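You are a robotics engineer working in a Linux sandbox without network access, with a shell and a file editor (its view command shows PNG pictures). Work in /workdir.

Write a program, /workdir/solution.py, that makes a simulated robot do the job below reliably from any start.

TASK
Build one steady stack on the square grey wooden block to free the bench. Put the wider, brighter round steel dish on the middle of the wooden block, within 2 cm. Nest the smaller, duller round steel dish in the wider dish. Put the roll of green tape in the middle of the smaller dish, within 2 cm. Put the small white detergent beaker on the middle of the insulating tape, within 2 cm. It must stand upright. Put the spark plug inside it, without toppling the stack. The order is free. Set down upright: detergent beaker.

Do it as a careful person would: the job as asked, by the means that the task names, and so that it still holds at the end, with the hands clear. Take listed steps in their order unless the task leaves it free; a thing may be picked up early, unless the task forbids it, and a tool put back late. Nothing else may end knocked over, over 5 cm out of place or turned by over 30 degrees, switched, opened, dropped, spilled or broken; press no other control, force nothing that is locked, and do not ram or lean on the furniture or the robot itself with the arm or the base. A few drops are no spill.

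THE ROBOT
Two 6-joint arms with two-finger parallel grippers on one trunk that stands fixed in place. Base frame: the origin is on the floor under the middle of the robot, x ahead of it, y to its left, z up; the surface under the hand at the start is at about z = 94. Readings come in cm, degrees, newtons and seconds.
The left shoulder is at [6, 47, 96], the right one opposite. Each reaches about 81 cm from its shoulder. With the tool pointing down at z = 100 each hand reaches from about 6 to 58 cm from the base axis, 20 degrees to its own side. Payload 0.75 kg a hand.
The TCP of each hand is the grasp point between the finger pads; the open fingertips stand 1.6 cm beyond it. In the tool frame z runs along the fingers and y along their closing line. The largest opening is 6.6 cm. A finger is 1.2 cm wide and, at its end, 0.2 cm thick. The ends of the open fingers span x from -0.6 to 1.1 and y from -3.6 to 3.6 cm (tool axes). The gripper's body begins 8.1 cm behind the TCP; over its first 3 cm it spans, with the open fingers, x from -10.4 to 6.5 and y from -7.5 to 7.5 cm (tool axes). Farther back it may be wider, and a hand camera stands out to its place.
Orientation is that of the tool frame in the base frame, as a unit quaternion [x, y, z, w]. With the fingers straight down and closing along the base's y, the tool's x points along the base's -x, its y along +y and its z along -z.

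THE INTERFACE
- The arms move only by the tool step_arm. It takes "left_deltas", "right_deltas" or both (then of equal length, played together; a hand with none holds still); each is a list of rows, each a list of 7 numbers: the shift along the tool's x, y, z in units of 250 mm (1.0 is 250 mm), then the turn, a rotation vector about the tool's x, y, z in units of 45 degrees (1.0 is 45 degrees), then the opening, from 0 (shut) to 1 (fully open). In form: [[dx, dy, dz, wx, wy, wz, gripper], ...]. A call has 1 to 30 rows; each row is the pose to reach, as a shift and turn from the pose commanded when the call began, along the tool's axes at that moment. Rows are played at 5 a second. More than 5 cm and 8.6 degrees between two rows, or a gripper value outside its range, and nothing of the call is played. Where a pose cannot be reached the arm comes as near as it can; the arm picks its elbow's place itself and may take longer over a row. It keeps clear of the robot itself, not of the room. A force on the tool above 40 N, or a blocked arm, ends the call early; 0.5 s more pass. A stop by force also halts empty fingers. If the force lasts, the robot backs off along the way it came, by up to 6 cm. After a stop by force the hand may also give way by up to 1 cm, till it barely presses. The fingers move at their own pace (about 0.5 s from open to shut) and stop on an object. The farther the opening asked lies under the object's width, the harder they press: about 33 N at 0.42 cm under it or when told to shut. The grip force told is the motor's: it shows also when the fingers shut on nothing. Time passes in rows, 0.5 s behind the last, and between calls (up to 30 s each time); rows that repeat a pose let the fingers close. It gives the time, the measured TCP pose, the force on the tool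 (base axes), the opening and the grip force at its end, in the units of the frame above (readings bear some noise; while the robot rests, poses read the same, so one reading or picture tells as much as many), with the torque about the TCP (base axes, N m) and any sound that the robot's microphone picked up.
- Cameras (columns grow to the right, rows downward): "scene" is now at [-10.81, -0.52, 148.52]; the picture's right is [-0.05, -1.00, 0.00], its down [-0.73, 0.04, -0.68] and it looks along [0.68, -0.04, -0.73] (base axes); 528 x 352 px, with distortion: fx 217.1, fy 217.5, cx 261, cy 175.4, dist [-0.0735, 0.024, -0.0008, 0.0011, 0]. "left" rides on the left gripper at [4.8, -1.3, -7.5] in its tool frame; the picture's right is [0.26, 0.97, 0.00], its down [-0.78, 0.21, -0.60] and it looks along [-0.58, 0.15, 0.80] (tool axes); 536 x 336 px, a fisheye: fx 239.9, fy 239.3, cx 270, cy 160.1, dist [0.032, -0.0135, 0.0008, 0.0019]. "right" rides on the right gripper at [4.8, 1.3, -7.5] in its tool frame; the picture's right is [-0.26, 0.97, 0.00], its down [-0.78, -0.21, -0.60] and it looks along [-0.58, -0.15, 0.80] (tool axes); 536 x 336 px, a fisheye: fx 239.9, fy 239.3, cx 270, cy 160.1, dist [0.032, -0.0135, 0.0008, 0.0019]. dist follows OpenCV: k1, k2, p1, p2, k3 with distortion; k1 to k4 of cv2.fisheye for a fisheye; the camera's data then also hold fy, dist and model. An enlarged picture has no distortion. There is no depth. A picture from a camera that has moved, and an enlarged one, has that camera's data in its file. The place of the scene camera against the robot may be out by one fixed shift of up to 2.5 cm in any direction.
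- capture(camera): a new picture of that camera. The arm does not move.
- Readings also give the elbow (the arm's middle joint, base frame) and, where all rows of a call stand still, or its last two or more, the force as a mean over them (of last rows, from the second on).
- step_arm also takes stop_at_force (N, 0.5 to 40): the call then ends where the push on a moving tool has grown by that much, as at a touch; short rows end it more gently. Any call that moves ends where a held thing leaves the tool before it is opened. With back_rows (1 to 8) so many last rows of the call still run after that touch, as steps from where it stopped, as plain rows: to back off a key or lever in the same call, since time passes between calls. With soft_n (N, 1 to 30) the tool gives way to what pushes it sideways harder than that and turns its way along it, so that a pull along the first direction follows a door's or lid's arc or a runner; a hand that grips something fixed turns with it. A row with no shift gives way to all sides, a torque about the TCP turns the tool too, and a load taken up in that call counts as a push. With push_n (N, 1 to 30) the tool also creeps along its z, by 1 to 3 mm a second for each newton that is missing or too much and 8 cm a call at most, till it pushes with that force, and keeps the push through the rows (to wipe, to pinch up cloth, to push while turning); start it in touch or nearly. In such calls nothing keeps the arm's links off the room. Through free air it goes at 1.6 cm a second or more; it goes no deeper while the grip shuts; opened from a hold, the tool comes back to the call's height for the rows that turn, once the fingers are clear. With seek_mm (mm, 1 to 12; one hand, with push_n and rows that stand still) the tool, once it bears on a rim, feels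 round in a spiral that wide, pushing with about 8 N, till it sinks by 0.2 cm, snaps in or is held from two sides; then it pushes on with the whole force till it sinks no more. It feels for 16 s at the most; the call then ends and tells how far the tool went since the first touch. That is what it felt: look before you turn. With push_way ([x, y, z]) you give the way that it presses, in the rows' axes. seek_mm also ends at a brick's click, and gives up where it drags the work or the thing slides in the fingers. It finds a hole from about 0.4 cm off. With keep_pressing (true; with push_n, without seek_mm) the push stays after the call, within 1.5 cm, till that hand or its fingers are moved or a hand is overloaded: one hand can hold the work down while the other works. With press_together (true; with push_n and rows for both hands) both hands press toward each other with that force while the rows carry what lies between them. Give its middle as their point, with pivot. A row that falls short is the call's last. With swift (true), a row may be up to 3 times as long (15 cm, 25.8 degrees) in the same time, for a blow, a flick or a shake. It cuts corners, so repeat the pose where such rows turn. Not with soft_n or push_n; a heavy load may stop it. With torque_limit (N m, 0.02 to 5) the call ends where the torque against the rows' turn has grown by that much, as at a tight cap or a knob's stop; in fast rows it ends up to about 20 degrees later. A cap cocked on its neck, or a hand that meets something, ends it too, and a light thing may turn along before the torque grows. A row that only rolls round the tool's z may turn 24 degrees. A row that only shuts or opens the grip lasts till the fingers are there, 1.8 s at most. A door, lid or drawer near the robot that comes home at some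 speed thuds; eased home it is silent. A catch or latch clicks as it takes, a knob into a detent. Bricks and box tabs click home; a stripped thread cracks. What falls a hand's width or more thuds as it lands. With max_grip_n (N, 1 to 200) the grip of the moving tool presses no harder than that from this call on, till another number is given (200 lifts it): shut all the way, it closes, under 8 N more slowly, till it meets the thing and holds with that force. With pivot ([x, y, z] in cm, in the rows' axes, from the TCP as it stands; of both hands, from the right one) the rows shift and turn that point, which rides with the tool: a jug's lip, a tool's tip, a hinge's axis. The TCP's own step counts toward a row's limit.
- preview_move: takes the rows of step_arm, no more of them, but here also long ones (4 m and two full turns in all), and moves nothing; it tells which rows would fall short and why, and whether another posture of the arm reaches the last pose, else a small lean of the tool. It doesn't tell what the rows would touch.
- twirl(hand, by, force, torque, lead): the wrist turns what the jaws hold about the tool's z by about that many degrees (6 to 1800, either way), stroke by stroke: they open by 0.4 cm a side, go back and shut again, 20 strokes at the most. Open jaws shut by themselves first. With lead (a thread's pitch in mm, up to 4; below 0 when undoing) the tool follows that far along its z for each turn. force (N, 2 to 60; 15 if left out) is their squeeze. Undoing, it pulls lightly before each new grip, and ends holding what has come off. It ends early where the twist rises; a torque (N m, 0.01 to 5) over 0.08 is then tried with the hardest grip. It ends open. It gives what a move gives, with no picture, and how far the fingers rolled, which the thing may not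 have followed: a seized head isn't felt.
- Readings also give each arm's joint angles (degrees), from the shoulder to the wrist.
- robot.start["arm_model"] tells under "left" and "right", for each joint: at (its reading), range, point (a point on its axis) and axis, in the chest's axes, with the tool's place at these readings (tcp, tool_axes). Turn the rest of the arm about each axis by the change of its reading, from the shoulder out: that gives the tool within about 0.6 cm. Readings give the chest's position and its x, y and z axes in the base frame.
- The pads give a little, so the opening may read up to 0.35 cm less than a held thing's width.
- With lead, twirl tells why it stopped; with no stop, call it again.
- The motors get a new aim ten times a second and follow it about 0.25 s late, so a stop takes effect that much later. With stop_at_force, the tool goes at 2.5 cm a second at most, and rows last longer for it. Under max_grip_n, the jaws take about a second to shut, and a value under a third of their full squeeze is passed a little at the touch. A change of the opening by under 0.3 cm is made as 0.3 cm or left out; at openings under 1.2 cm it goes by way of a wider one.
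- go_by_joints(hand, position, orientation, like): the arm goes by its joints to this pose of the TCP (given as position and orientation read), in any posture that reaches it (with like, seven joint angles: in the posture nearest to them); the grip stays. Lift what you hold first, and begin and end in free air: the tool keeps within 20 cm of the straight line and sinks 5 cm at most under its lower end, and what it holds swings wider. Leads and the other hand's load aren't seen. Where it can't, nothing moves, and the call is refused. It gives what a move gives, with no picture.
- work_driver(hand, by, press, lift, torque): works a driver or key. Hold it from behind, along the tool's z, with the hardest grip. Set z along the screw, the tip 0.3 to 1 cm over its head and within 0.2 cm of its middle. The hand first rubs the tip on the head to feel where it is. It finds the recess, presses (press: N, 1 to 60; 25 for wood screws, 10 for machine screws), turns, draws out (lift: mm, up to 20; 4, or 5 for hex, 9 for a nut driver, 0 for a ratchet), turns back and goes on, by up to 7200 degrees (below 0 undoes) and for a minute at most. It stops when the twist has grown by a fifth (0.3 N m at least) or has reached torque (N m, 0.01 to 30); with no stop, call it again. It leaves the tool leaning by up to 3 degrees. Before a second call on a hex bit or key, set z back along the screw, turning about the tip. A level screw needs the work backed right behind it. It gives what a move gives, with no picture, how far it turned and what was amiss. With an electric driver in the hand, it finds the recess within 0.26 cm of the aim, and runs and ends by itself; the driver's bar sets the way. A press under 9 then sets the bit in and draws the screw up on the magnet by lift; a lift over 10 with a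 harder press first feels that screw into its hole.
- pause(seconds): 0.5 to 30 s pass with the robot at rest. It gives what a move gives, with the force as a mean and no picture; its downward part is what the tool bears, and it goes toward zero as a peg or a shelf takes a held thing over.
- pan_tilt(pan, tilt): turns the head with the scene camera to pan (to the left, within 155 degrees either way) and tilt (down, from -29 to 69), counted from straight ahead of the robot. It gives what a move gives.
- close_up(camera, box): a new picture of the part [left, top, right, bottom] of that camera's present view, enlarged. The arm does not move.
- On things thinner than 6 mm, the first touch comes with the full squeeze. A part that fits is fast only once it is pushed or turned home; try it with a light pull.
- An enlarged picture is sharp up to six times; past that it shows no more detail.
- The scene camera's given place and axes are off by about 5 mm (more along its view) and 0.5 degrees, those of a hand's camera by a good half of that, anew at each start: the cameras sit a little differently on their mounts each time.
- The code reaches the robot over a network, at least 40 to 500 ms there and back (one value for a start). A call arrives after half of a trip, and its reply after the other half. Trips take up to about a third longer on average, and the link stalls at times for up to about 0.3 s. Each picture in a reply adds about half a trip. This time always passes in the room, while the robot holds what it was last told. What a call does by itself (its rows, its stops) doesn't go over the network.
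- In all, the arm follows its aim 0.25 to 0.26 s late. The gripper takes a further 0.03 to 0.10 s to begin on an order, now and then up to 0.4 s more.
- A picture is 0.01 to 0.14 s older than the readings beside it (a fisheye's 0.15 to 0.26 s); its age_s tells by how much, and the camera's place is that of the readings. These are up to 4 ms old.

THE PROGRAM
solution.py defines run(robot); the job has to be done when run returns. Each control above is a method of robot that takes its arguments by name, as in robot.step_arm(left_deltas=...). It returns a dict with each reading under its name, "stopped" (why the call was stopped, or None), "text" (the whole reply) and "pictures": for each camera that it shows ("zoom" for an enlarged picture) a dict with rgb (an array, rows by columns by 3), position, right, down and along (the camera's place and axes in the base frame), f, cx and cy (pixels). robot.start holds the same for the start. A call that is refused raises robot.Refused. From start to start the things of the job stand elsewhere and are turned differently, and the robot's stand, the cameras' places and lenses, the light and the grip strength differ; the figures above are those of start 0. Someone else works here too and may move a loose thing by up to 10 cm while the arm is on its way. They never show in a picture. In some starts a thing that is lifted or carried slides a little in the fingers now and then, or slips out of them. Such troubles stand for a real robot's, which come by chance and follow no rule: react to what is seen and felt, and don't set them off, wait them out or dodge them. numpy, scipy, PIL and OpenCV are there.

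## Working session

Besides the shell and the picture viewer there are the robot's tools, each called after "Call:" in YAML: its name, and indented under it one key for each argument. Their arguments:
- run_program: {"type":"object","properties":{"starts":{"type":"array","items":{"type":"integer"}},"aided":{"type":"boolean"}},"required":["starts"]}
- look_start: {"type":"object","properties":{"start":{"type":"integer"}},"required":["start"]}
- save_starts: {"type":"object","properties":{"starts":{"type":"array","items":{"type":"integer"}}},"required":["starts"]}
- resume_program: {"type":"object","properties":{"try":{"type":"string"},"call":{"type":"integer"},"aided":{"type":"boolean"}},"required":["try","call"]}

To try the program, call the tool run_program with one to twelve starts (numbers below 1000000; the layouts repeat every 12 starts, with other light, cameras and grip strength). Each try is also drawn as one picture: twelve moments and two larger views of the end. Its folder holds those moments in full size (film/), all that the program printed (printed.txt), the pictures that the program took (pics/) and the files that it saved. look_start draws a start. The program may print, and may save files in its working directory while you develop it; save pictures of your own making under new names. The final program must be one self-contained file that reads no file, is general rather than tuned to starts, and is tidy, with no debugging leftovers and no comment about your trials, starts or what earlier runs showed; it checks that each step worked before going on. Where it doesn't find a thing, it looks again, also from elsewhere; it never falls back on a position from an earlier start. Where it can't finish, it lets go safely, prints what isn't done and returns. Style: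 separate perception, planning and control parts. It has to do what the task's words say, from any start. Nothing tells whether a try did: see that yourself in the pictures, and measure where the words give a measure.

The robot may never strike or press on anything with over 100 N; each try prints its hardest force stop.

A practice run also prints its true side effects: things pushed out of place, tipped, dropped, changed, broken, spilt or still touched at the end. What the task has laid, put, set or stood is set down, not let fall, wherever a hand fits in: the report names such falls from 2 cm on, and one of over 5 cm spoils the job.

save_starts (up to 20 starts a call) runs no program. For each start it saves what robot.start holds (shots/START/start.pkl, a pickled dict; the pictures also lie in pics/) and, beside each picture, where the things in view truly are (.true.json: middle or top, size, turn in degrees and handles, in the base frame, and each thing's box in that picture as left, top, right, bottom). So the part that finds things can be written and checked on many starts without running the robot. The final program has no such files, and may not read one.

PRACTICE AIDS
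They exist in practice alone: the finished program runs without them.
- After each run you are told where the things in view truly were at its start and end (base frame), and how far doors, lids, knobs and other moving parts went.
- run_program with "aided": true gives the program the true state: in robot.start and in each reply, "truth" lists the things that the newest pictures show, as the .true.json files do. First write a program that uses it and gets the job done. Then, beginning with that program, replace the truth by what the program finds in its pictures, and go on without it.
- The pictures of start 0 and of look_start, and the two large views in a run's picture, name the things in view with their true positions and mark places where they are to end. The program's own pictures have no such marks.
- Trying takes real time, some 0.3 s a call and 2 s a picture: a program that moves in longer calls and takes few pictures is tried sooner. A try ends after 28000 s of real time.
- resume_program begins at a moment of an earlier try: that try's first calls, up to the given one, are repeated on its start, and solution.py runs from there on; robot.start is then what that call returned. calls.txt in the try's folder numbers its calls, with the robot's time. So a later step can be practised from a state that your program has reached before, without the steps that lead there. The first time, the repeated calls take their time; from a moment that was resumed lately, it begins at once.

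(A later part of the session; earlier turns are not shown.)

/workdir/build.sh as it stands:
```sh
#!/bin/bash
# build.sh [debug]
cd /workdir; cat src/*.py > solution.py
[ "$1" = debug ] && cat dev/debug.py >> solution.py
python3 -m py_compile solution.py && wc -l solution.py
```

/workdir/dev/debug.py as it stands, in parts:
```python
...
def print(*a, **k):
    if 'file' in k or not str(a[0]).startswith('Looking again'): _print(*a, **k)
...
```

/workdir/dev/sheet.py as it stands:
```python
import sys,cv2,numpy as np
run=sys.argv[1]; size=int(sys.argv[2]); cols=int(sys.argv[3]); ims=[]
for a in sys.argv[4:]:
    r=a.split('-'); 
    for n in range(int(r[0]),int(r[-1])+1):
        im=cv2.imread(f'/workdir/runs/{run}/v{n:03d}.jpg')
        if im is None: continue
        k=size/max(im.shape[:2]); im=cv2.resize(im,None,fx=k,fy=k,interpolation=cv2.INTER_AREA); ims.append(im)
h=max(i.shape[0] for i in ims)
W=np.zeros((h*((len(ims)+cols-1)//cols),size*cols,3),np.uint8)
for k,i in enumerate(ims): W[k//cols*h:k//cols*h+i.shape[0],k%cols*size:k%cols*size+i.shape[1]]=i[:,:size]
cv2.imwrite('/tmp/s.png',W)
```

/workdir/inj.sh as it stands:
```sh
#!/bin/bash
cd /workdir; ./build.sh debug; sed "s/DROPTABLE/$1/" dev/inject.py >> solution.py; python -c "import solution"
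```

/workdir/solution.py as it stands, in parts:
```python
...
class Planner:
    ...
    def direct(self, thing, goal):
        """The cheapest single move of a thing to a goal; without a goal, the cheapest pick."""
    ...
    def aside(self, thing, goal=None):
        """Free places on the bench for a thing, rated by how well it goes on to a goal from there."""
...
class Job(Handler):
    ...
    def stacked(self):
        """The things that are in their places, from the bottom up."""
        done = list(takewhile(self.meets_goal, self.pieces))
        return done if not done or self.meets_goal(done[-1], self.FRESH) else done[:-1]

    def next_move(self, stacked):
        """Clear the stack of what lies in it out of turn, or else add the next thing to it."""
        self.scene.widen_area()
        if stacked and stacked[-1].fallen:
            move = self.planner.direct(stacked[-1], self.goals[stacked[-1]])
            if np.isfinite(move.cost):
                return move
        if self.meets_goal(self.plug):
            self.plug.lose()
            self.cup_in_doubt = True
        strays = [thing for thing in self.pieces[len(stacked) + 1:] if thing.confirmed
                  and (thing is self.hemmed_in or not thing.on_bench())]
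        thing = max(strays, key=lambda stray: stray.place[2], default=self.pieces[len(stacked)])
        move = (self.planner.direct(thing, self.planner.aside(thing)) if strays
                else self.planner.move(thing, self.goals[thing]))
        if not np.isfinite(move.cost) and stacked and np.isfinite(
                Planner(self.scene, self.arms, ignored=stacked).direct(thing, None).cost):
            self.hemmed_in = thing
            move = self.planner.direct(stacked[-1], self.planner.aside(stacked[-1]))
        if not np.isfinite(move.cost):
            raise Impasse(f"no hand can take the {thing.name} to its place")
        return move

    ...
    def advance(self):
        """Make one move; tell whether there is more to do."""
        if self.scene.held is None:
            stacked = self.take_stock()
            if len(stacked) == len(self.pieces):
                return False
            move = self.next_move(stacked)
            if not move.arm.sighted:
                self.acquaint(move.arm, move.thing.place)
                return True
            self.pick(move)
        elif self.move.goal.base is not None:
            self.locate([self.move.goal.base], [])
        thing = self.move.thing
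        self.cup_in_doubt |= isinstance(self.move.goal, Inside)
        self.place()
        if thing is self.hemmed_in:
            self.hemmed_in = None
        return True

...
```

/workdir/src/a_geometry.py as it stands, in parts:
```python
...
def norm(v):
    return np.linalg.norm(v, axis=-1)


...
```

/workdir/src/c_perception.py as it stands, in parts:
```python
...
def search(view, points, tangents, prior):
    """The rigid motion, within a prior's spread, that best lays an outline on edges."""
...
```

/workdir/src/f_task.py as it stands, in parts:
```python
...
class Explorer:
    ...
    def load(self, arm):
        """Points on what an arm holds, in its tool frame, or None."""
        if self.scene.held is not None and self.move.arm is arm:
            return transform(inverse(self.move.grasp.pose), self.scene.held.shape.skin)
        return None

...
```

```bash
cd /workdir && grep -v '^  c' runs/016_start138/log.txt | sed -n '/#6 /,$p' | cut -c1-150 | head -90; grep -B3 -A6 'held thing left' runs/016_start138/log.txt | grep '^  c' | cut -c1-200; python dev/sheet.py 016_start138 400 4 7-17 > /dev/null
```

```text
#6 look c20 1.6s jump [-0.04  0.01  0.01  0.09 -0.09 -0.06]
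     + wide d 0.90@0.65 err[-0.94 -1.23  0.  ] tilt0/0
#7 look c25 1.5s jump [-0.   -0.    0.    0.03  0.06 -0.01]
     H wide d 0.91@0.52 err[-1.01 -1.01  0.1 ] tilt4/2 grasp [-5.03  4.88  4.09] [ 0.29 -0.25 -0.92]
== place wide dish OnTop
!! setback the left arm stopped early: stopped in row 17 (left hand): the held thing left the tool; the commanded pose is now the measured one
!! lost wide dish
#8 look c30 2.5s jump [ 0.08  0.01 -0.03  0.68  0.17  0.18]
     - wooden 0.32@1.00 err[-0.93 -1.2   0.  ] tilt0/0
     + tape 0.93@1.00 err[-1.28 -1.18  0.05] tilt0/0
     + beaker 0.93@1.00 err[-1.12 -1.08 -0.05] tilt0/0
     + spark  0.68@0.59 err[-1.43 -1.16 -0.04] tilt90/0
!! lost wooden block
   ? wooden block level z94 0.40 at [66.  0. 94.] err[ 31.35 -23.72  -0.  ] tilt0/0 1s
   ? wooden block loose z94 0.60 at [88.  9. 94.] err[ 53.26 -14.95  -0.15] tilt1/0 2s
#9 scan 
     wooden block None 0.00 
     wide dish None 0.00 
     small dish [36.98 49.4  94.  ] 0.75 err[-1.62 -1.5   0.05] tilt0/0 
     tape [42.66 35.6  94.  ] 0.67 err[-1.34 -1.2   0.05] tilt0/0 
     beaker [48.41 17.55 94.  ] 0.91 err[-1.09 -1.05 -0.05] tilt0/0 
     spark plug [53.48 46.57 95.16] 0.58 err[-1.42 -1.23 -0.04] tilt90/0
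#10 look c40 2.2s jump [-0.24 -0.11  0.02  0.52 -0.31  0.13]
     + small  0.81@0.27 err[-1.55 -1.29  0.05] tilt0/0
     + tape 0.98@1.00 err[-1.32 -1.24  0.05] tilt0/0
     + beaker 0.92@0.76 err[-1.09 -1.1  -0.05] tilt0/0
     + spark  0.68@1.00 err[-1.43 -1.13 -0.04] tilt90/0
   ? wooden block level z94 0.45 at [63. 23. 94.] err[28.67 -0.91  0.  ] tilt0/0 3s
   ? wooden block loose z94 0.44 at [70. 24. 95.] err[35.52 -0.17  0.56] tilt6/0 2s
#11 look c42 1.9s jump [ 0.03  0.02  0.02 -0.22  0.03 -0.2 ]
     - wooden 0.20@0.72 err[28.67 -0.91  0.  ] tilt0/0
!! lost wooden block
#12 look c44 1.5s jump [-0.19  0.1  -0.02  0.26 -0.47 -0.15]
     + small  0.82@0.31 err[-1.54 -1.34  0.05] tilt0/0
     + spark  0.57@1.00 err[-1.4  -1.11 -0.04] tilt90/0
   ? wooden block level z94 0.40 at [74. 57. 94.] err[39.98 32.74  0.  ] tilt0/0 1s
#13 look c46 1.8s jump [ 0.15 -0.1   0.01  0.24  0.76  0.2 ]
     + tape 0.94@0.56 err[-1.32 -1.21  0.05] tilt0/0
     + beaker 0.96@1.00 err[-1.12 -1.11 -0.05] tilt0/0
   ? wooden block loose z94 0.42 at [32. -5. 94.] err[ -2.31 -28.88   0.14] tilt6/0 2s
   ? wide dish level z94 0.45 at [35. 25. 94.] err[ 3.1   0.25 -5.  ] tilt0/0 1s
   ? wooden block loose z94 0.42 at [32. -4. 94.] err[ -2.64 -27.94   0.13] tilt7/0 2s
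#14 scan 
     wooden block None 0.00 
     wide dish None 0.00 
     small dish [37.05 49.49 94.  ] 0.76 err[-1.55 -1.41  0.05] tilt0/0 
     tape [42.68 35.63 94.  ] 0.73 err[-1.32 -1.17  0.05] tilt0/0 
     beaker [48.36 17.6  94.  ] 0.90 err[-1.14 -1.   -0.05] tilt0/0 
     spark plug [53.45 46.59 95.16] 0.57 err[-1.45 -1.21 -0.04] tilt90/0
#15 look c56 1.6s jump [-0.03 -0.04  0.01  0.14 -0.18 -0.04]
   ? wooden block loose z94 0.38 at [59. 82. 94.] err[24.23 57.72 -0.05] tilt5/0 2s
   ? wooden block level z94 0.40 at [ 65. -64.  94.] err[ 30.98 -88.    -0.  ] tilt0/0 2s
   ? wide dish level z94 0.49 at [33. 26. 94.] err[ 1.11  1.03 -5.  ] tilt0/0 1s
   ? wooden block level z94 0.38 at [32.  5. 94.] err[ -2.23 -18.84   0.  ] tilt0/0 2s
   ? wooden block loose z94 0.46 at [ 32. -17.  94.] err[ -2.11 -40.45  -0.08] tilt5/0 2s
   ? wide dish level z94 0.44 at [ 73. -36.  94.] err[ 41.48 -61.23  -5.  ] tilt0/0 1s
#16 scan 
     wooden block None 0.00 
     wide dish None 0.00 
     small dish [37.02 49.49 94.  ] 0.74 err[-1.58 -1.41  0.05] tilt0/0 
     tape [42.68 35.63 94.  ] 0.59 err[-1.32 -1.17  0.05] tilt0/0 
     beaker [48.37 17.6  94.  ] 0.91 err[-1.13 -1.   -0.05] tilt0/0 
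     spark plug [53.4  46.6  95.16] 0.65 err[-1.5  -1.2  -0.04] tilt90/0
#17 look c66 2.4s jump [-0.17  0.01  0.23 -0.46 -0.24  0.64]
     + beaker 0.91@0.62 err[-1.09 -1.   -0.05] tilt0/0
   ? wooden block loose z94 0.36 at [33.  1. 94.] err[ -1.69 -22.77   0.08] tilt1/0 2s
  c26 t52 l to [ 28.55  27.59 111.09] miss [-0.63  0.21  0.98] 2.0 F[ 1. -0.  0.] w0.0 trail [0. 0. 0. 0. 0. 0.] stopped in row 17 (left hand): the held thing left the tool; the commanded pose is now 
  c27 grip (0.0,) w0.0 f15.7 moved [0. 0. 0.] F[ 0. -0.  0.] 
  c28 grip (2.0,) w1.99 f0.0 moved [0.01 0.02 0.  ] F[-2. -2. -1.] 
  c29 t60 l to [ 36.82  19.87 114.5 ] miss [-0.02  0.04  0.41] 0.3 F[-15.  12. -15.] w6.6 trail [ 0.2  0.1 -0.4  0.1  0.2 -0.1] 
```

View /tmp/s.png

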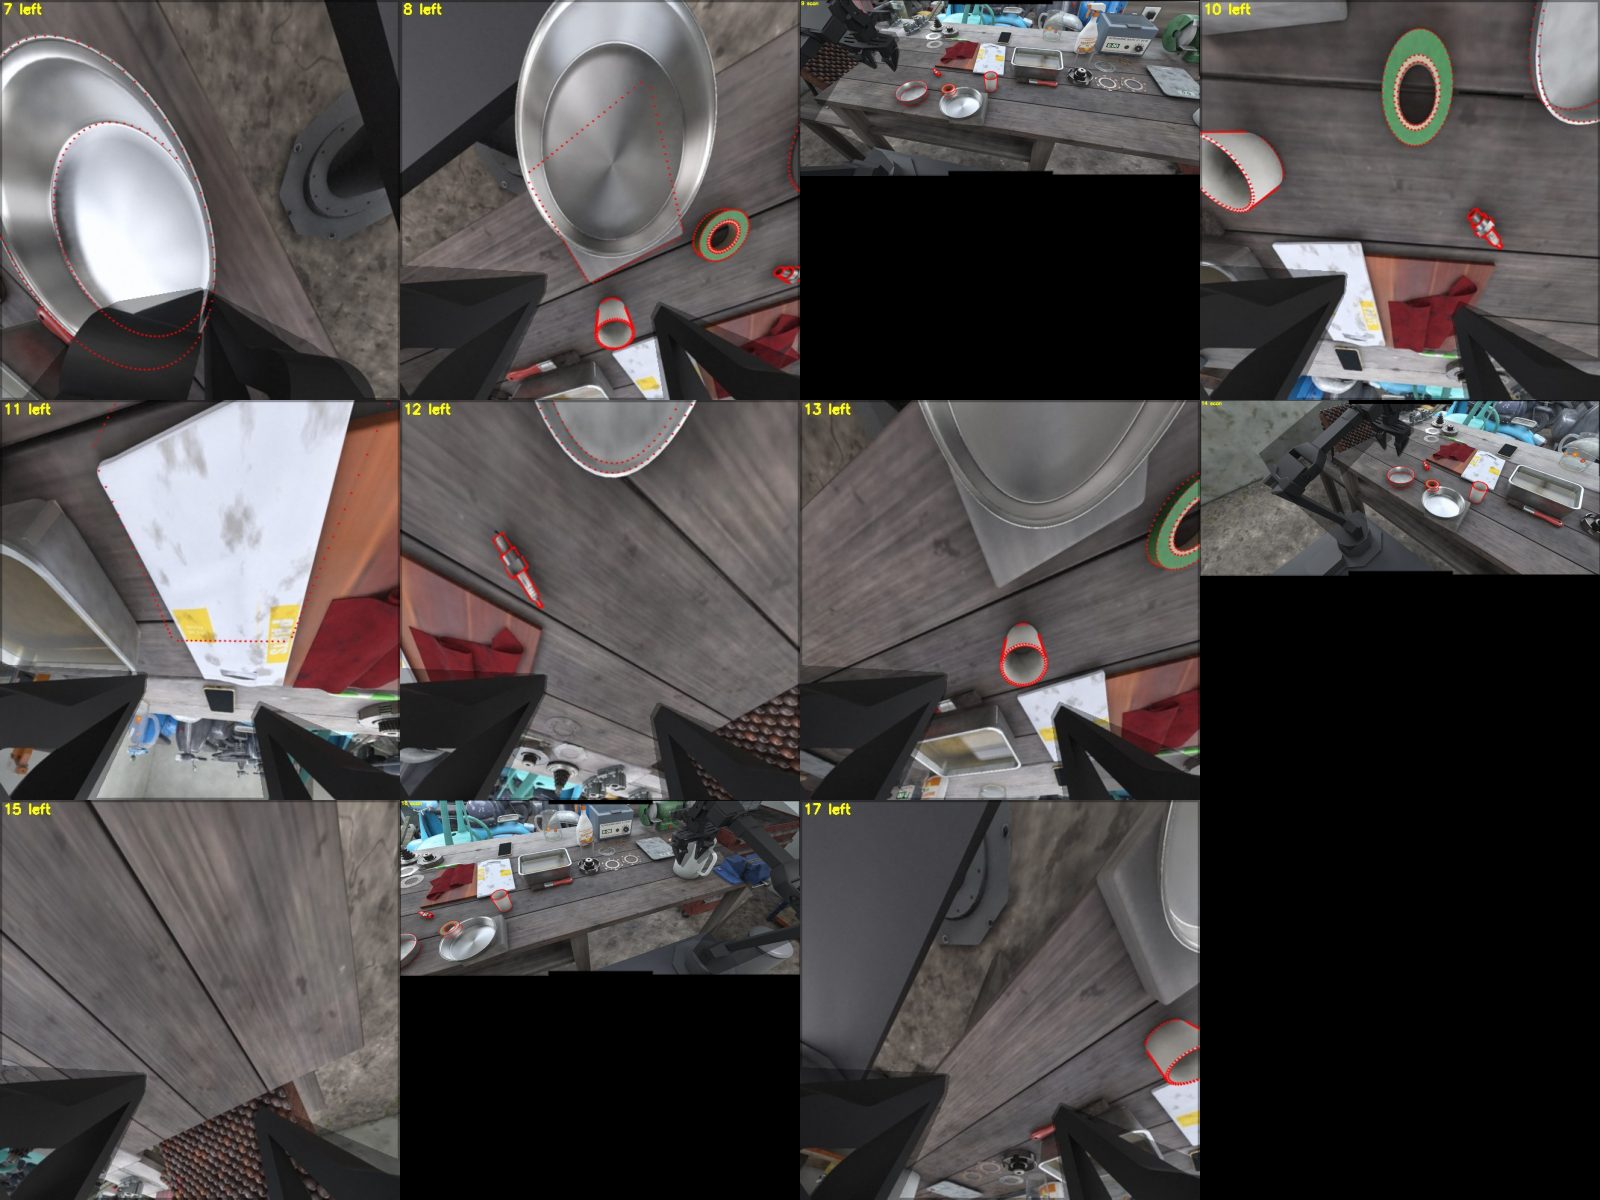

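```bash
cd /workdir && grep -v '^  c' runs/016_start136/log.txt | sed -n '/#20 /,/#23 /p' | cut -c1-150 | head -40; echo ======; grep -v '^  c' runs/016_start137/log.txt | sed -n '/#13 /,/#30 /p' | grep -vE '^     . (beaker|spark|tape)' | cut -c1-150 | head -110;  python dev/sheet.py 016_start137 400 4 14 18-28 > /dev/null
```

```text
#20 look c68 1.4s jump [-0.01 -0.04 -0.02  0.07  0.03 -0.03]
     + wooden 0.95@0.22 err[-0.18  2.55 -0.  ] tilt0/0
     H tape 0.85@0.58 err[-0.06  2.47 -0.08] tilt4/4 grasp [0.78 2.18 2.02] [ 0.  0. -1.]
     + spark  0.46@0.54 err[-0.07  2.55 -0.04] tilt90/0
== place tape OnTop
!! DROP (3, 'carry', 0.9) [ 33.88  16.67 112.93]
!! setback dropped (3, 'carry', 0.9)
!! lost tape
#21 look c75 1.4s jump [ 0.17 -0.06  0.3  -0.06  0.69  0.15]
     + wide d 0.73@0.47 err[-0.38  2.41  0.  ] tilt0/0
     + small  0.60@1.00 err[-0.11  2.58  0.05] tilt0/0
     + beaker 0.81@0.94 err[-0.3   2.55 -0.05] tilt0/0
   ? tape level z101 0.81 at [ 35.  15. 101.] err[-0.13  2.71  0.05] tilt0/0 0s
== pick tape left OnTop cost 1.0 q [-48.  31.  59.   4.  90.  -0.] grasp [0.9  2.23 2.15] [ 0. -0. -1.]
#22 look c77 1.5s jump [-0.12 -0.03  0.05 -0.63 -0.31 -1.12]
     + wide d 0.80@0.40 err[-0.33  2.43  0.  ] tilt0/0
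     + small  0.69@0.79 err[-0.08  2.59  0.05] tilt0/0
     + tape 0.78@0.93 err[-0.08  2.74  0.05] tilt0/0
     + beaker 0.84@0.58 err[-0.26  2.52 -0.05] tilt0/0
     + spark  0.52@1.00 err[-0.14  2.57 -0.04] tilt90/0
#23 look c80 1.9s jump [-0.07  0.09 -0.1   0.33  0.13  0.17]
======
#13 look c39 1.5s jump [ 0.    0.02  0.05 -0.07  0.08  0.01]
     + small  0.69@0.73 err[ 0.95 -2.76  0.05] tilt0/0
!! setback the left arm stopped early: stopped in row 6 (left hand): the held thing left the tool; the commanded pose is now the measured one
!! lost small dish
#14 look c48 1.7s jump [-0.09  0.02 -0.06  0.07 -0.26 -0.19]
     + wooden 0.95@0.42 err[ 1.04 -2.79  0.  ] tilt0/0
     + wide d 0.83@0.17 err[ 0.81 -2.45  0.  ] tilt0/0
   ? small dish level z94 0.74 at [42. 31. 94.] err[ 0.95 -2.8   0.05] tilt0/0 1s
== pick small dish left OnTop cost 1.7 q [ -25.   -2.  110.    4.   62. -118.] grasp [0.5  6.26 3.58] [ 0.   -0.19 -0.98]
#15 look c50 1.7s jump [ 0.    0.08  0.05 -0.43  0.12  0.26]
     + small  0.73@0.78 err[ 0.91 -2.82  0.05] tilt0/0
#16 look c53 1.3s jump [-0.05 -0.02  0.06  0.16  0.05 -0.  ]
     + small  0.69@0.72 err[ 0.9  -2.8   0.05] tilt0/0
#17 look c57 1.7s jump [ 0.   -0.   -0.01  0.03 -0.04 -0.01]
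     H small  0.57@0.47 err[ 1.18 -2.92 -0.13] tilt1/2 grasp [0.38 6.11 3.69] [-0.03 -0.19 -0.98]
== place small dish OnTop
!! DROP (2, 'carry', 0.95) [ 35.76  17.06 111.73]
!! setback dropped (2, 'carry', 0.95)
!! lost small dish
#18 look c64 2.2s jump [ 0.03  0.13 -0.13 -0.08  0.06  0.14]
     - wide d 0.41@0.77 err[ 0.81 -2.45  0.  ] tilt0/0
   ? small dish level z100 0.67 at [ 36.  10. 100.] err[ 1.22 -2.81  0.05] tilt0/0 1s
   ? small dish loose z100 0.50 at [ 35.  12. 103.] err[ 0.19 -1.93  2.72] tilt31/0 2s
#19 look c66 1.7s jump [ 0.1  -0.08  0.06 -0.42 -0.32  0.16]
     + wide d 0.70@0.32 err[ 0.71 -2.37  0.  ] tilt0/0
     + small  0.69@0.76 err[ 1.2  -2.79  0.05] tilt0/0
== pick small dish left OnTop cost 2.7 q [-62.  37.  47.  14.  98. 130.] grasp [ 0.46 -6.26  3.48] [ 0.14  0.22 -0.97]
#20 look c69 1.9s jump [-0.04  0.26  0.03 -0.54 -0.64 -0.56]
     + wide d 0.75@0.36 err[ 0.7  -2.48  0.  ] tilt0/0
     + small  0.64@0.66 err[ 1.14 -2.77  0.05] tilt0/0
#21 look c73 1.5s jump [ 0.03  0.02 -0.09  0.21  0.09 -0.11]
     + wide d 0.73@0.39 err[ 0.69 -2.5   0.  ] tilt0/0
     + small  0.61@0.70 err[ 1.11 -2.78  0.05] tilt0/0
!! MOVED steel parts dish [34.4, 13.1, 101.1]->[34.1, 13.1, 102.2] tilt 10
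#22 look c77 2.0s jump [ 0.   -0.06  0.05  0.17  0.09  0.08]
     + wide d 0.70@0.17 err[ 0.99 -2.49 -1.1 ] tilt0/10
     H small  0.72@0.42 err[ 1.23 -2.38 -0.01] tilt4/2 grasp [ 0.42 -6.34  2.56] [ 0.19  0.24 -0.95]
== place small dish OnTop
!! MOVED steel parts dish [34.1, 13.1, 102.2]->[34.2, 13.2, 108.2] tilt 9
#23 look c80 2.1s jump [-0.01  0.04  0.02 -0.28 -0.14  0.2 ]
     - wide d 0.29@0.21 err[ 0.89 -2.59 -7.1 ] tilt0/9
     H small  0.57@0.43 err[ 0.95 -2.93 -0.06] tilt1/2 grasp [ 0.45 -6.35  2.58] [ 0.18  0.25 -0.95]
!! setback the wide dish is not seen in its place
!! MOVED steel parts dish [34.2, 13.2, 108.2]->[33.8, 4.6, 110.8] tilt 31
#24 look c83 2.0s jump [ 0.05  0.04  0.02  0.08 -0.22  0.09]
     - wide d 0.13@0.49 err[ 1.29  6.01 -9.7 ] tilt0/31
     H small  0.64@0.42 err[ 1.03 -2.86 -0.12] tilt29/28 grasp [ 0.45 -6.34  2.59] [ 0.18  0.24 -0.95]
!! lost wide dish
!! MOVED steel parts dish [33.8, 4.6, 110.8]->[32.6, 5.8, 112.2] tilt 35
#25 look c85 3.1s jump [-0.03  0.01  0.03 -0.21 -0.05  0.08]
     + wooden 0.78@0.58 err[ 1.05 -2.78  0.  ] tilt0/0
     H small  0.69@0.42 err[ 1.01 -2.79 -0.04] tilt34/33 grasp [ 0.41 -6.34  2.61] [ 0.17  0.24 -0.96]
== place small dish OnTop
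!! MOVED steel parts dish [32.6, 5.8, 112.2]->[45.7, 28.5, 102.1] tilt 8
#26 look c87 2.6s jump [ 0.    0.01 -0.04 -0.1   0.01 -0.28]
     + wooden 0.79@0.28 err[ 1.05 -2.79  0.  ] tilt0/0
     H small  0.73@0.43 err[ 1.2  -2.95 -0.1 ] tilt1/2 grasp [ 0.44 -6.34  2.6 ] [ 0.18  0.25 -0.95]
!! MOVED steel parts dish [45.7, 28.5, 102.1]->[45.7, 28.6, 97.3] tilt 8
#27 look c89 1.9s jump [ 0.02  0.02 -0.01  0.05 -0.01  0.14]
     + wooden 0.74@0.14 err[ 1.04 -2.8  -0.  ] tilt0/0
     H small  0.76@0.41 err[ 1.27 -2.97 -0.18] tilt0/2 grasp [ 0.48 -6.33  2.61] [ 0.19  0.25 -0.95]
!! MOVED steel parts dish [45.7, 28.6, 97.3]->[45.9, 28.3, 96.2] tilt 2
#28 look c92 1.9s jump [-0.   -0.01  0.   -0.03 -0.    0.  ]
     H small  0.72@0.40 err[ 1.3  -2.74 -0.24] tilt6/6 grasp [ 0.34 -6.15  2.73] [ 0.22  0.16 -0.96]
#29 look c94 2.2s jump [-0.   -0.01  0.   -0.04 -0.    0.  ]
     H small  0.79@0.32 err[ 1.29 -2.71 -0.2 ] tilt6/6 grasp [ 0.27 -6.05  2.72] [ 0.25  0.07 -0.97]
#30 look c96 1.8s jump [-0.   -0.    0.   -0.03 -0.    0.  ]
```

View /tmp/s.png

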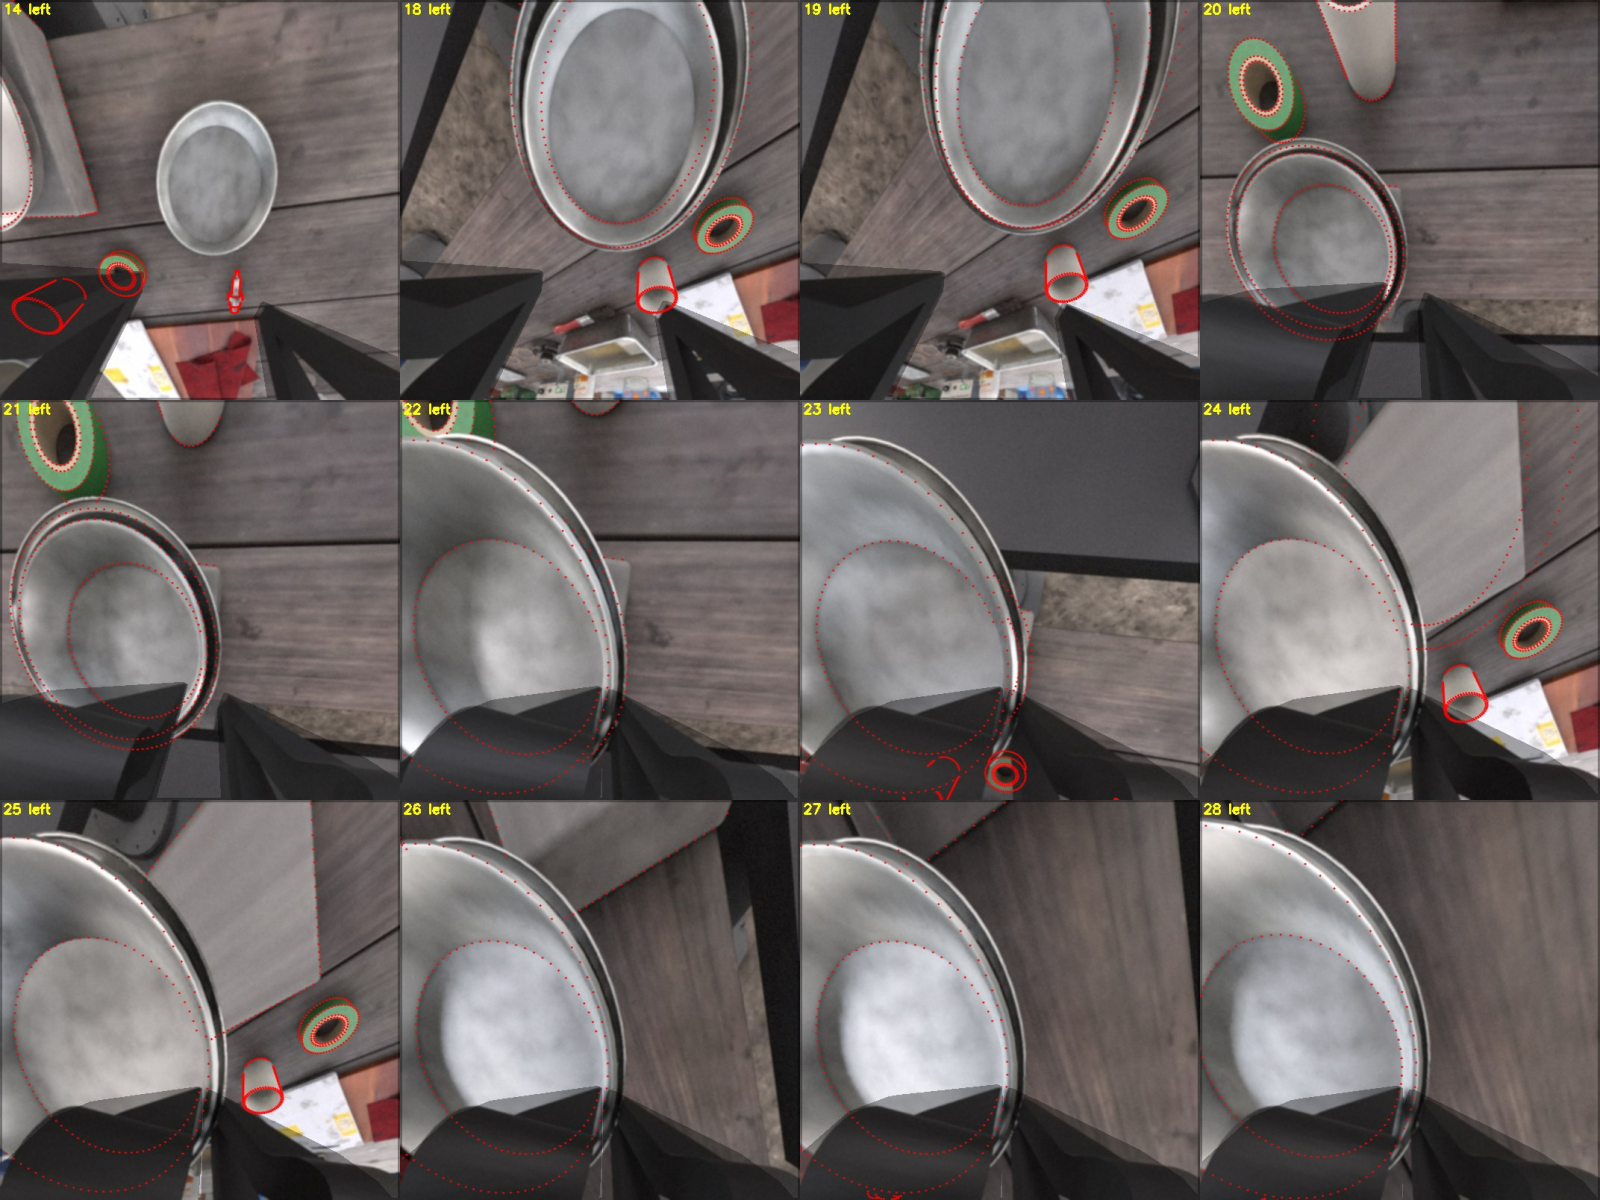

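```bash
cd /workdir && sed -n '/!! DROP/,/== pick beaker/p' runs/016_start136/log.txt | grep -vE '^     . (beaker|spark|wide|small|wood)' | sed -E 's/ trail [^]]*\]//' | cut -c1-150; python - <<'EOF'
import pickle,glob
for n in range(20,30):
    d=pickle.load(open(f'/workdir/runs/016_start136/v{n:03d}.pkl','rb')); print(n,d['truth']['insulating tape']['centre'])
EOF
echo; for f in runs/01[0-6]_start*/log.txt; do grep -H -A1 'setback.*held thing left' $f | grep '  c' | sed -E 's/ trail [^]]*\]//; s/runs.//; s/.log.txt//; s/\(left hand.*//; s/\(right hand.*//' | cut -c1-150; grep -A4 'setback.*held thing left' $f | grep 'lost' ; done
```

```text
!! DROP (3, 'carry', 0.9) [ 33.88  16.67 112.93]
!! setback dropped (3, 'carry', 0.9)
  c71 t112 l to [ 34.48  16.29 110.82] miss [-0.6   0.37  2.12] 2.8 F[-10.  11.  -8.] w0.0 
  c72 grip (0.0,) w0.0 f22.0 moved [0. 0. 0.] F[-9. 11. -8.] 
!! lost tape
  c73 grip (2.4,) w2.4 f0.2 moved [ 0.03 -0.01  0.  ] F[-13.  17. -15.] 
  c74 t119 l to [ 37.46  12.38 116.32] miss [ 0.03  0.08 -0.13] 0.5 F[-11.  14. -13.] w6.58 
#21 look c75 1.4s jump [ 0.17 -0.06  0.3  -0.06  0.69  0.15]
   ? tape level z101 0.81 at [ 35.  15. 101.] err[-0.13  2.71  0.05] tilt0/0 0s
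== pick tape left OnTop cost 1.0 q [-48.  31.  59.   4.  90.  -0.] grasp [0.9  2.23 2.15] [ 0. -0. -1.]
  c76 t123 l to [ 37.48  16.33 109.95] miss [0.05 0.17 0.27] 0.5 F[-3.  4. -1.] w3.28 
#22 look c77 1.5s jump [-0.12 -0.03  0.05 -0.63 -0.31 -1.12]
     + tape 0.78@0.93 err[-0.08  2.74  0.05] tilt0/0
  c78 t126 l to [ 37.52  16.36 106.95] miss [-0.01  0.09  0.51] 0.7 F[ 17. -18.  10.] w3.28 
  c79 t127 l to [ 37.52  16.36 106.95] miss [-0.01 -0.02 -0.12] 0.4 F[-5.  5. -2.] w3.28 
#23 look c80 1.9s jump [-0.07  0.09 -0.1   0.33  0.13  0.17]
     + tape 0.81@0.81 err[-0.07  2.75  0.05] tilt0/0
  c81 t129 l to [ 37.54  16.37 106.95] miss [ 0.04 -0.08  0.18] 0.3 F[-8.  8. -8.] w3.28 
  c82 t131 l to [ 37.54  16.37 102.95] miss [ 0.12  0.08 -0.01] 0.4 F[ 15. -18.   7.] w3.28 
  c83 grip (0.0, 40.0) w1.36 f28.9 moved [ 0.04  0.03 -0.01] F[ 8. -8.  0.] 
  c84 t135 l to [ 37.2   17.02 106.91] miss [-0.01  0.03 -0.03] 0.2 F[ 12. -15.   6.] w1.36 
#24 look c85 1.3s jump [-0.02 -0.   -0.12  0.38  0.66  0.08]
     H tape 0.84@0.58 err[-0.01  2.72  0.04] tilt5/5 grasp [0.75 2.14 2.02] [ 0.    0.02 -1.  ]
== place tape OnTop
  c86 t140 l to [ 35.01  16.51 110.82] miss [ 0.05 -0.13  0.05] 0.5 F[-14.  18. -15.] w1.36 
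#25 look c87 1.5s jump [-0.01 -0.08 -0.06  0.47 -0.63  0.05]
     H tape 0.80@0.58 err[-0.18  2.58  0.04] tilt1/0 grasp [0.73 2.13 2.01] [ 0.    0.02 -1.  ]
  c88 t142 l to [ 34.99  16.49 106.31] miss [-0.03  0.01  0.21] 0.3 F[ 15. -17.   8.] w1.36 
  c89 t143 l to [ 34.99  16.49 106.31] miss [ 0.01 -0.   -0.  ] 0.3 F[  7. -11.   8.] w1.36 
#26 look c90 2.2s jump [ 0.01 -0.02  0.04  0.09 -0.08  0.18]
     H tape 0.80@0.58 err[-0.22  2.53  0.11] tilt0/1 grasp [0.75 2.14 1.99] [ 0.    0.02 -1.  ]
  c91 t146 l to [ 34.98  16.54 104.29] miss [ 0.06 -0.02  0.07] 0.2 F[ 14. -18.   8.] w1.36 
#27 look c92 1.3s jump [ 0.03 -0.02  0.05  0.16 -0.68 -0.62]
     H tape 0.85@0.58 err[-0.2   2.56  0.09] tilt1/1 grasp [0.75 2.12 1.98] [ 0.    0.02 -1.  ]
  c93 t149 l to [ 35.01  16.51 102.63] miss [-0.01  0.02  0.23] 0.4 F[ 7. -8. 14.] w1.35 
  c94 grip (2.4,) w2.35 f0.1 moved [-0.03  0.01 -0.19] F[ 5. -7.  8.] 
  c95 t152 l to [ 35.08  16.43 109.67] miss [-0.   -0.01  0.12] 0.5 F[-14.  16. -13.] w2.35 
#28 look c96 1.8s jump [-0.04  0.08 -0.15 -0.03  0.85  0.4 ]
     + tape 0.60@0.86 err[-0.08  2.64  0.05] tilt0/0
== pick beaker left OnTop cost 0.5 q [-34.  49.  37. -22.  77.  61.] grasp [0.   0.02 6.63] [-0.09 -0.49 -0.87]
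20 [49.7, 19.9, 98.6]
21 [35.6, 12.3, 101.7]
22 [35.6, 12.3, 101.7]
23 [35.6, 12.3, 101.7]
24 [35.4, 12.9, 105.7]
25 [36.4, 11.8, 109.7]
26 [36.4, 12.0, 105.2]
27 [36.4, 12.0, 103.3]
28 [36.3, 12.0, 101.7]
29 [36.3, 12.0, 101.7]

010_start5-  c97 t182 l to [ 36.69  24.41 108.82] miss [-0.85  0.08  1.47] 2.5 F[ 2. -3.  3.] w0.0 stopped in row 8 
!! lost wide dish
013_start104-  c116 t196 l to [ 36.05  15.75 119.02] miss [ 18.74  15.94 -10.43] 67.8 F[-1.  0. -1.] w0.0 stopped in row 6 
!! lost spark plug
013_start105-  c36 t61 l to [ 31.65  43.79 101.67] miss [ 0.05 -0.06 -0.04] 0.2 F[-3.  1. -2.] w0.0 stopped in row 6 
013_start105-  c107 t179 l to [41.43 27.14 99.78] miss [-0.19 -0.02 -0.3 ] 0.8 F[ 0. -1.  2.] w0.0 stopped in row 6 
!! lost small dish
!! lost spark plug
014_start122-  c98 t172 r to [ 32.01 -21.58 117.45] miss [14.03 -8.83 -8.03] 74.1 F[-3. -0.  1.] w3.5 stopped in row 5 
!! lost beaker
014_start127-  c229 t556 l to [ 32.05  51.12 112.89] miss [-7.77 -0.61  1.81] 31.7 F[1. 3. 5.] w0.0 stopped in row 5 
!! lost small dish
014_start129-  c148 t262 l to [37.38 38.59 99.71] miss [ 0.05  0.04 -0.32] 0.7 F[ 2. -1.  0.] w0.0 stopped in row 6 
!! lost spark plug
016_start137-  c43 t90 l to [ 39.68  36.16 101.67] miss [-0.    0.    0.03] 0.2 F[ 3. -2.  5.] w0.0 stopped in row 6 
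!! lost small dish
016_start138-  c26 t52 l to [ 28.55  27.59 111.09] miss [-0.63  0.21  0.98] 2.0 F[ 1. -0.  0.] w0.0 stopped in row 17 
!! lost wide dish
```

```bash
cd /workdir && ./inj.sh "{4:[(3,'carry',0.9)],6:[]}" && python - <<'EOF'
s=open('/workdir/solution.py').read()
a="move = self.planner.direct(stacked[-1], self.goals[stacked[-1]])"
assert a in s
s=s.replace(a,"move = self.planner.direct(stacked[-1], self.planner.aside(stacked[-1]))")
a="            if len(stacked) == len(self.pieces):\n"
assert a in s
s=s.replace(a,"            if len(stacked) >= 3 and not stacked[2].fallen:\n")
open('/workdir/solution.py','w').write(s)
EOF
```

```text
2084 solution.py
```

Call:
run_program:
  starts: [136]
  aided: true

```text
start 136: the program ran to its end; ended at 197 s after 114 calls; force stops 0; side effects: tape was dropped, not set down; insulating tape was let fall 10 cm into its place; picture: runs/017_start136/film.png
truly, at the start (base frame, cm): steel parts dish middle [38.2, -9.8, 96.1], turned 135.0 degrees; wood offcut middle [36.2, 11.9, 96.5], turned 13.0 degrees; oil dish middle [36.7, 33.1, 95.7], turned 98.0 degrees; insulating tape middle [49.8, 19.9, 94.9], turned 130.0 degrees; beaker of detergent middle [50.7, 7.9, 97.8], turned -122.0 degrees; spark plug middle [50.0, 30.2, 95.2], turned 93.0 degrees; plastic water pitcher middle [42.5, -76.5, 103.3], turned 0.0 degrees; cork-lined clutch plate middle [63.0, -44.0, 94.2], turned -60.0 degrees; cork-lined clutch plate middle [64.0, -55.5, 94.2], turned -78.0 degrees; empty clutch basket middle [64.0, -31.5, 96.6], turned -90.0 degrees
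truly, at the end (base frame, cm): steel parts dish middle [36.3, 12.0, 101.1], turned 144.0 degrees; wood offcut middle [36.2, 11.9, 96.5], turned 13.0 degrees; oil dish middle [36.3, 11.9, 102.1], turned -176.0 degrees; insulating tape middle [36.2, 11.9, 101.7], turned 25.0 degrees; beaker of detergent middle [50.7, 7.9, 97.8], turned -122.0 degrees; spark plug middle [50.0, 30.2, 95.2], turned 93.0 degrees; plastic water pitcher middle [42.5, -76.5, 103.3], turned 0.0 degrees; cork-lined clutch plate middle [63.0, -44.0, 94.2], turned -60.0 degrees; cork-lined clutch plate middle [64.0, -55.5, 94.2], turned -78.0 degrees; empty clutch basket middle [64.0, -31.5, 96.6], turned -90.0 degrees
Not in place: beaker, spark plug.
real 369 s, 36 looks; #11 the spark plug has moved; #21 dropped (3, 'carry', 0.9); #21 lost tape
```

```bash
cd /workdir && grep -E '^==|!!' runs/017_start136/log.txt | cut -c1-60 | tail -8; python - <<'EOF'
import pickle,glob,re,numpy as np
for n in range(21,37):
    d=pickle.load(open(f'/workdir/runs/017_start136/v{n:03d}.pkl','rb')); print(n,d['truth']['insulating tape']['centre'],end='; ')
print()
N=dict(zip(['wide dish','small dish','tape','beaker','spark plug'],['steel parts dish','oil dish','insulating tape','beaker of detergent','spark plug']))
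for f in sorted(glob.glob('/workdir/runs/01[0-7]_start*/log.txt')):
    L=open(f).read().split('\n'); run=f.split('/')[-2]
    for i,l in enumerate(L):
        if 'setback dropped' in l or ('setback' in l and 'held thing left' in l):
            lost=[x for x in L[i:i+8] if x.startswith('!! lost')]
            nxt=[int(re.match(r'#(\d+)',x)[1]) for x in L[i:] if re.match(r'#\d+ look',x)]
            if not lost or not nxt: continue
            try:
                name=N[lost[0][8:]]; d=pickle.load(open(f'/workdir/runs/{run}/v{nxt[min(1,len(nxt)-1)]:03d}.pkl','rb'))
                c=np.array(d['truth'][name]['centre']); b=np.array(d['truth']['wood offcut']['centre'])
                print(run,'inj' if 'dropped' in l else 'nat',name[:9],c,'from block %.1f'%np.linalg.norm((c-b)[:2]))
            except Exception as e: print(run,e)
EOF
```

```text
== place tape OnTop
!! DROP (3, 'carry', 0.9) [ 34.21  17.01 113.05]
!! setback dropped (3, 'carry', 0.9)
!! lost tape
== pick tape left Aside cost 3.6 q [-53.  32.  56.   4.  92.
== place tape Aside
== pick tape left OnTop cost 0.5 q [-26.  23.  83.   4.  74.
== place tape OnTop
21 [49.6, 20.0, 98.5]; 22 [35.7, 12.6, 101.7]; 23 [35.7, 12.6, 101.7]; 24 [35.7, 12.6, 101.7]; 25 [35.5, 13.1, 105.4]; 26 [40.4, 29.7, 102.8]; 27 [40.6, 29.6, 98.4]; 28 [40.6, 29.6, 96.2]; 29 [40.6, 29.7, 94.9]; 30 [40.6, 29.7, 94.9]; 31 [40.6, 29.7, 94.9]; 32 [40.5, 29.6, 98.6]; 33 [36.3, 11.6, 109.6]; 34 [36.1, 11.7, 105.4]; 35 [36.2, 11.9, 103.3]; 36 [36.2, 11.9, 101.7]; 
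010_start5 nat steel par [36.6 23.1 97.8] from block 11.3
013_start104 nat spark plu [61.6 35.5 96.2] from block 32.3
013_start105 nat oil dish [35.5 39.6 95.7] from block 25.7
013_start105 nat spark plu [44.  26.3 95. ] from block 17.6
014_start120 inj beaker of [ 46.7 -12.3  97.8] from block 16.3
014_start121 inj beaker of [47.2  7.3 97.8] from block 17.0
014_start122 inj beaker of [ 44.2 -25.7  96.6] from block 14.3
014_start122 nat beaker of [ 49.  -27.6  97.8] from block 19.4
014_start123 inj insulatin [51.6 25.  94.9] from block 16.8
014_start124 inj insulatin [ 38.6  12.3 101.7] from block 2.4
014_start125 inj steel par [38.7 -4.5 96.1] from block 18.3
014_start126 inj steel par [35.3  9.7 96.1] from block 14.6
014_start127 nat oil dish [16.1 80.4 95.7] from block 26.9
014_start128 inj oil dish [ 36.9  22.9 104.9] from block 6.1
014_start129 inj spark plu [47.2 20.8 95. ] from block 17.3
014_start129 nat spark plu [36.2 37.3 95. ] from block 23.7
014_start130 inj spark plu [43.1  4.2 95. ] from block 25.9
014_start131 inj steel par [35.8 -0.9 96.1] from block 20.3
014_start131 inj insulatin [52.7 14.7 94.9] from block 14.1
014_start131 inj beaker of [48.2  6.  97.8] from block 15.8
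016_start136 inj insulatin [ 35.6  12.3 101.7] from block 0.7
016_start137 nat oil dish [41.2 34.1 95.7] from block 21.9
016_start137 inj oil dish [ 34.3  12.9 102.1] from block 0.4
016_start138 nat steel par [ 31.5  25.2 101.1] from block 3.3
016_start141 inj steel par [31.3  2.3 97.7] from block 12.0
017_start136 inj insulatin [ 35.7  12.6 101.7] from block 0.9
```

```bash
cd /workdir && cat > dev/z1.py <<'EOF'
import glob,re,sys,numpy as np
from collections import defaultdict
R=defaultdict(list)
def vec(s): return np.array(list(map(float,s.split())))
for f in sorted(sum([glob.glob(f'/workdir/runs/{p}_start*/log.txt') for p in sys.argv[1:]],[])):
    L=open(f).read().split('\n')
    for i,l in enumerate(L):
        m=re.match(r'== place (.*) OnTop',l)
        if not m or not L[i+1].startswith('  c') or not L[i+2].startswith('#'): continue
        miss=vec(re.search(r'miss \[(.*?)\]',L[i+1])[1]); jump=vec(re.search(r'jump \[(.*?)\]',L[i+2])[1])
        h=[x for x in L[i+3:i+9] if x.startswith('     H')]
        if not h or 'err' not in h[0]: continue
        e=vec(re.search(r'err\[(.*?)\]',h[0])[1]); t=re.search(r'tilt(\d+)/(\d+)',h[0])
        R[m[1]].append((miss[2],jump[2],miss[2]+jump[2]-e[2],float(t[2])))
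for k,v in R.items():
    v=np.array(v); print(k,len(v))
    for j,n in enumerate(('miss','jump','true dz','tilt')): print('   ',n,np.round(np.percentile(v[:,j],[0,5,25,50,75,95,100]),2))
EOF
python dev/z1.py 011 012 013 014 016
```

```text
wide dish 48
    miss [-1.34 -0.79 -0.34  0.06  0.29  0.52  0.9 ]
    jump [-0.16 -0.1   0.    0.04  0.2   0.3   0.42]
    true dz [-2.57 -0.75 -0.35  0.12  0.4   0.75  0.85]
    tilt [ 0.    0.    1.    1.5   2.    3.65 18.  ]
small dish 41
    miss [-0.61 -0.27 -0.11  0.04  0.18  0.63  0.73]
    jump [-0.38 -0.34 -0.26 -0.18 -0.14  0.01  0.13]
    true dz [-0.51 -0.38 -0.05  0.09  0.25  0.54  0.58]
    tilt [ 1.  1.  1.  2.  2. 10. 13.]
tape 41
    miss [-0.25 -0.12  0.05  0.24  0.42  0.53  0.87]
    jump [-0.23 -0.19 -0.12 -0.07  0.02  0.26  0.35]
    true dz [-0.24 -0.15 -0.01  0.18  0.3   0.59  0.84]
    tilt [0. 0. 1. 1. 1. 3. 8.]
beaker 41
    miss [-0.02  0.01  0.15  0.26  0.6   0.8   1.47]
    jump [-0.31 -0.26 -0.16 -0.09 -0.03  0.03  0.16]
    true dz [-0.11 -0.04  0.09  0.19  0.52  0.88  1.46]
    tilt [0. 0. 1. 1. 1. 2. 3.]
```

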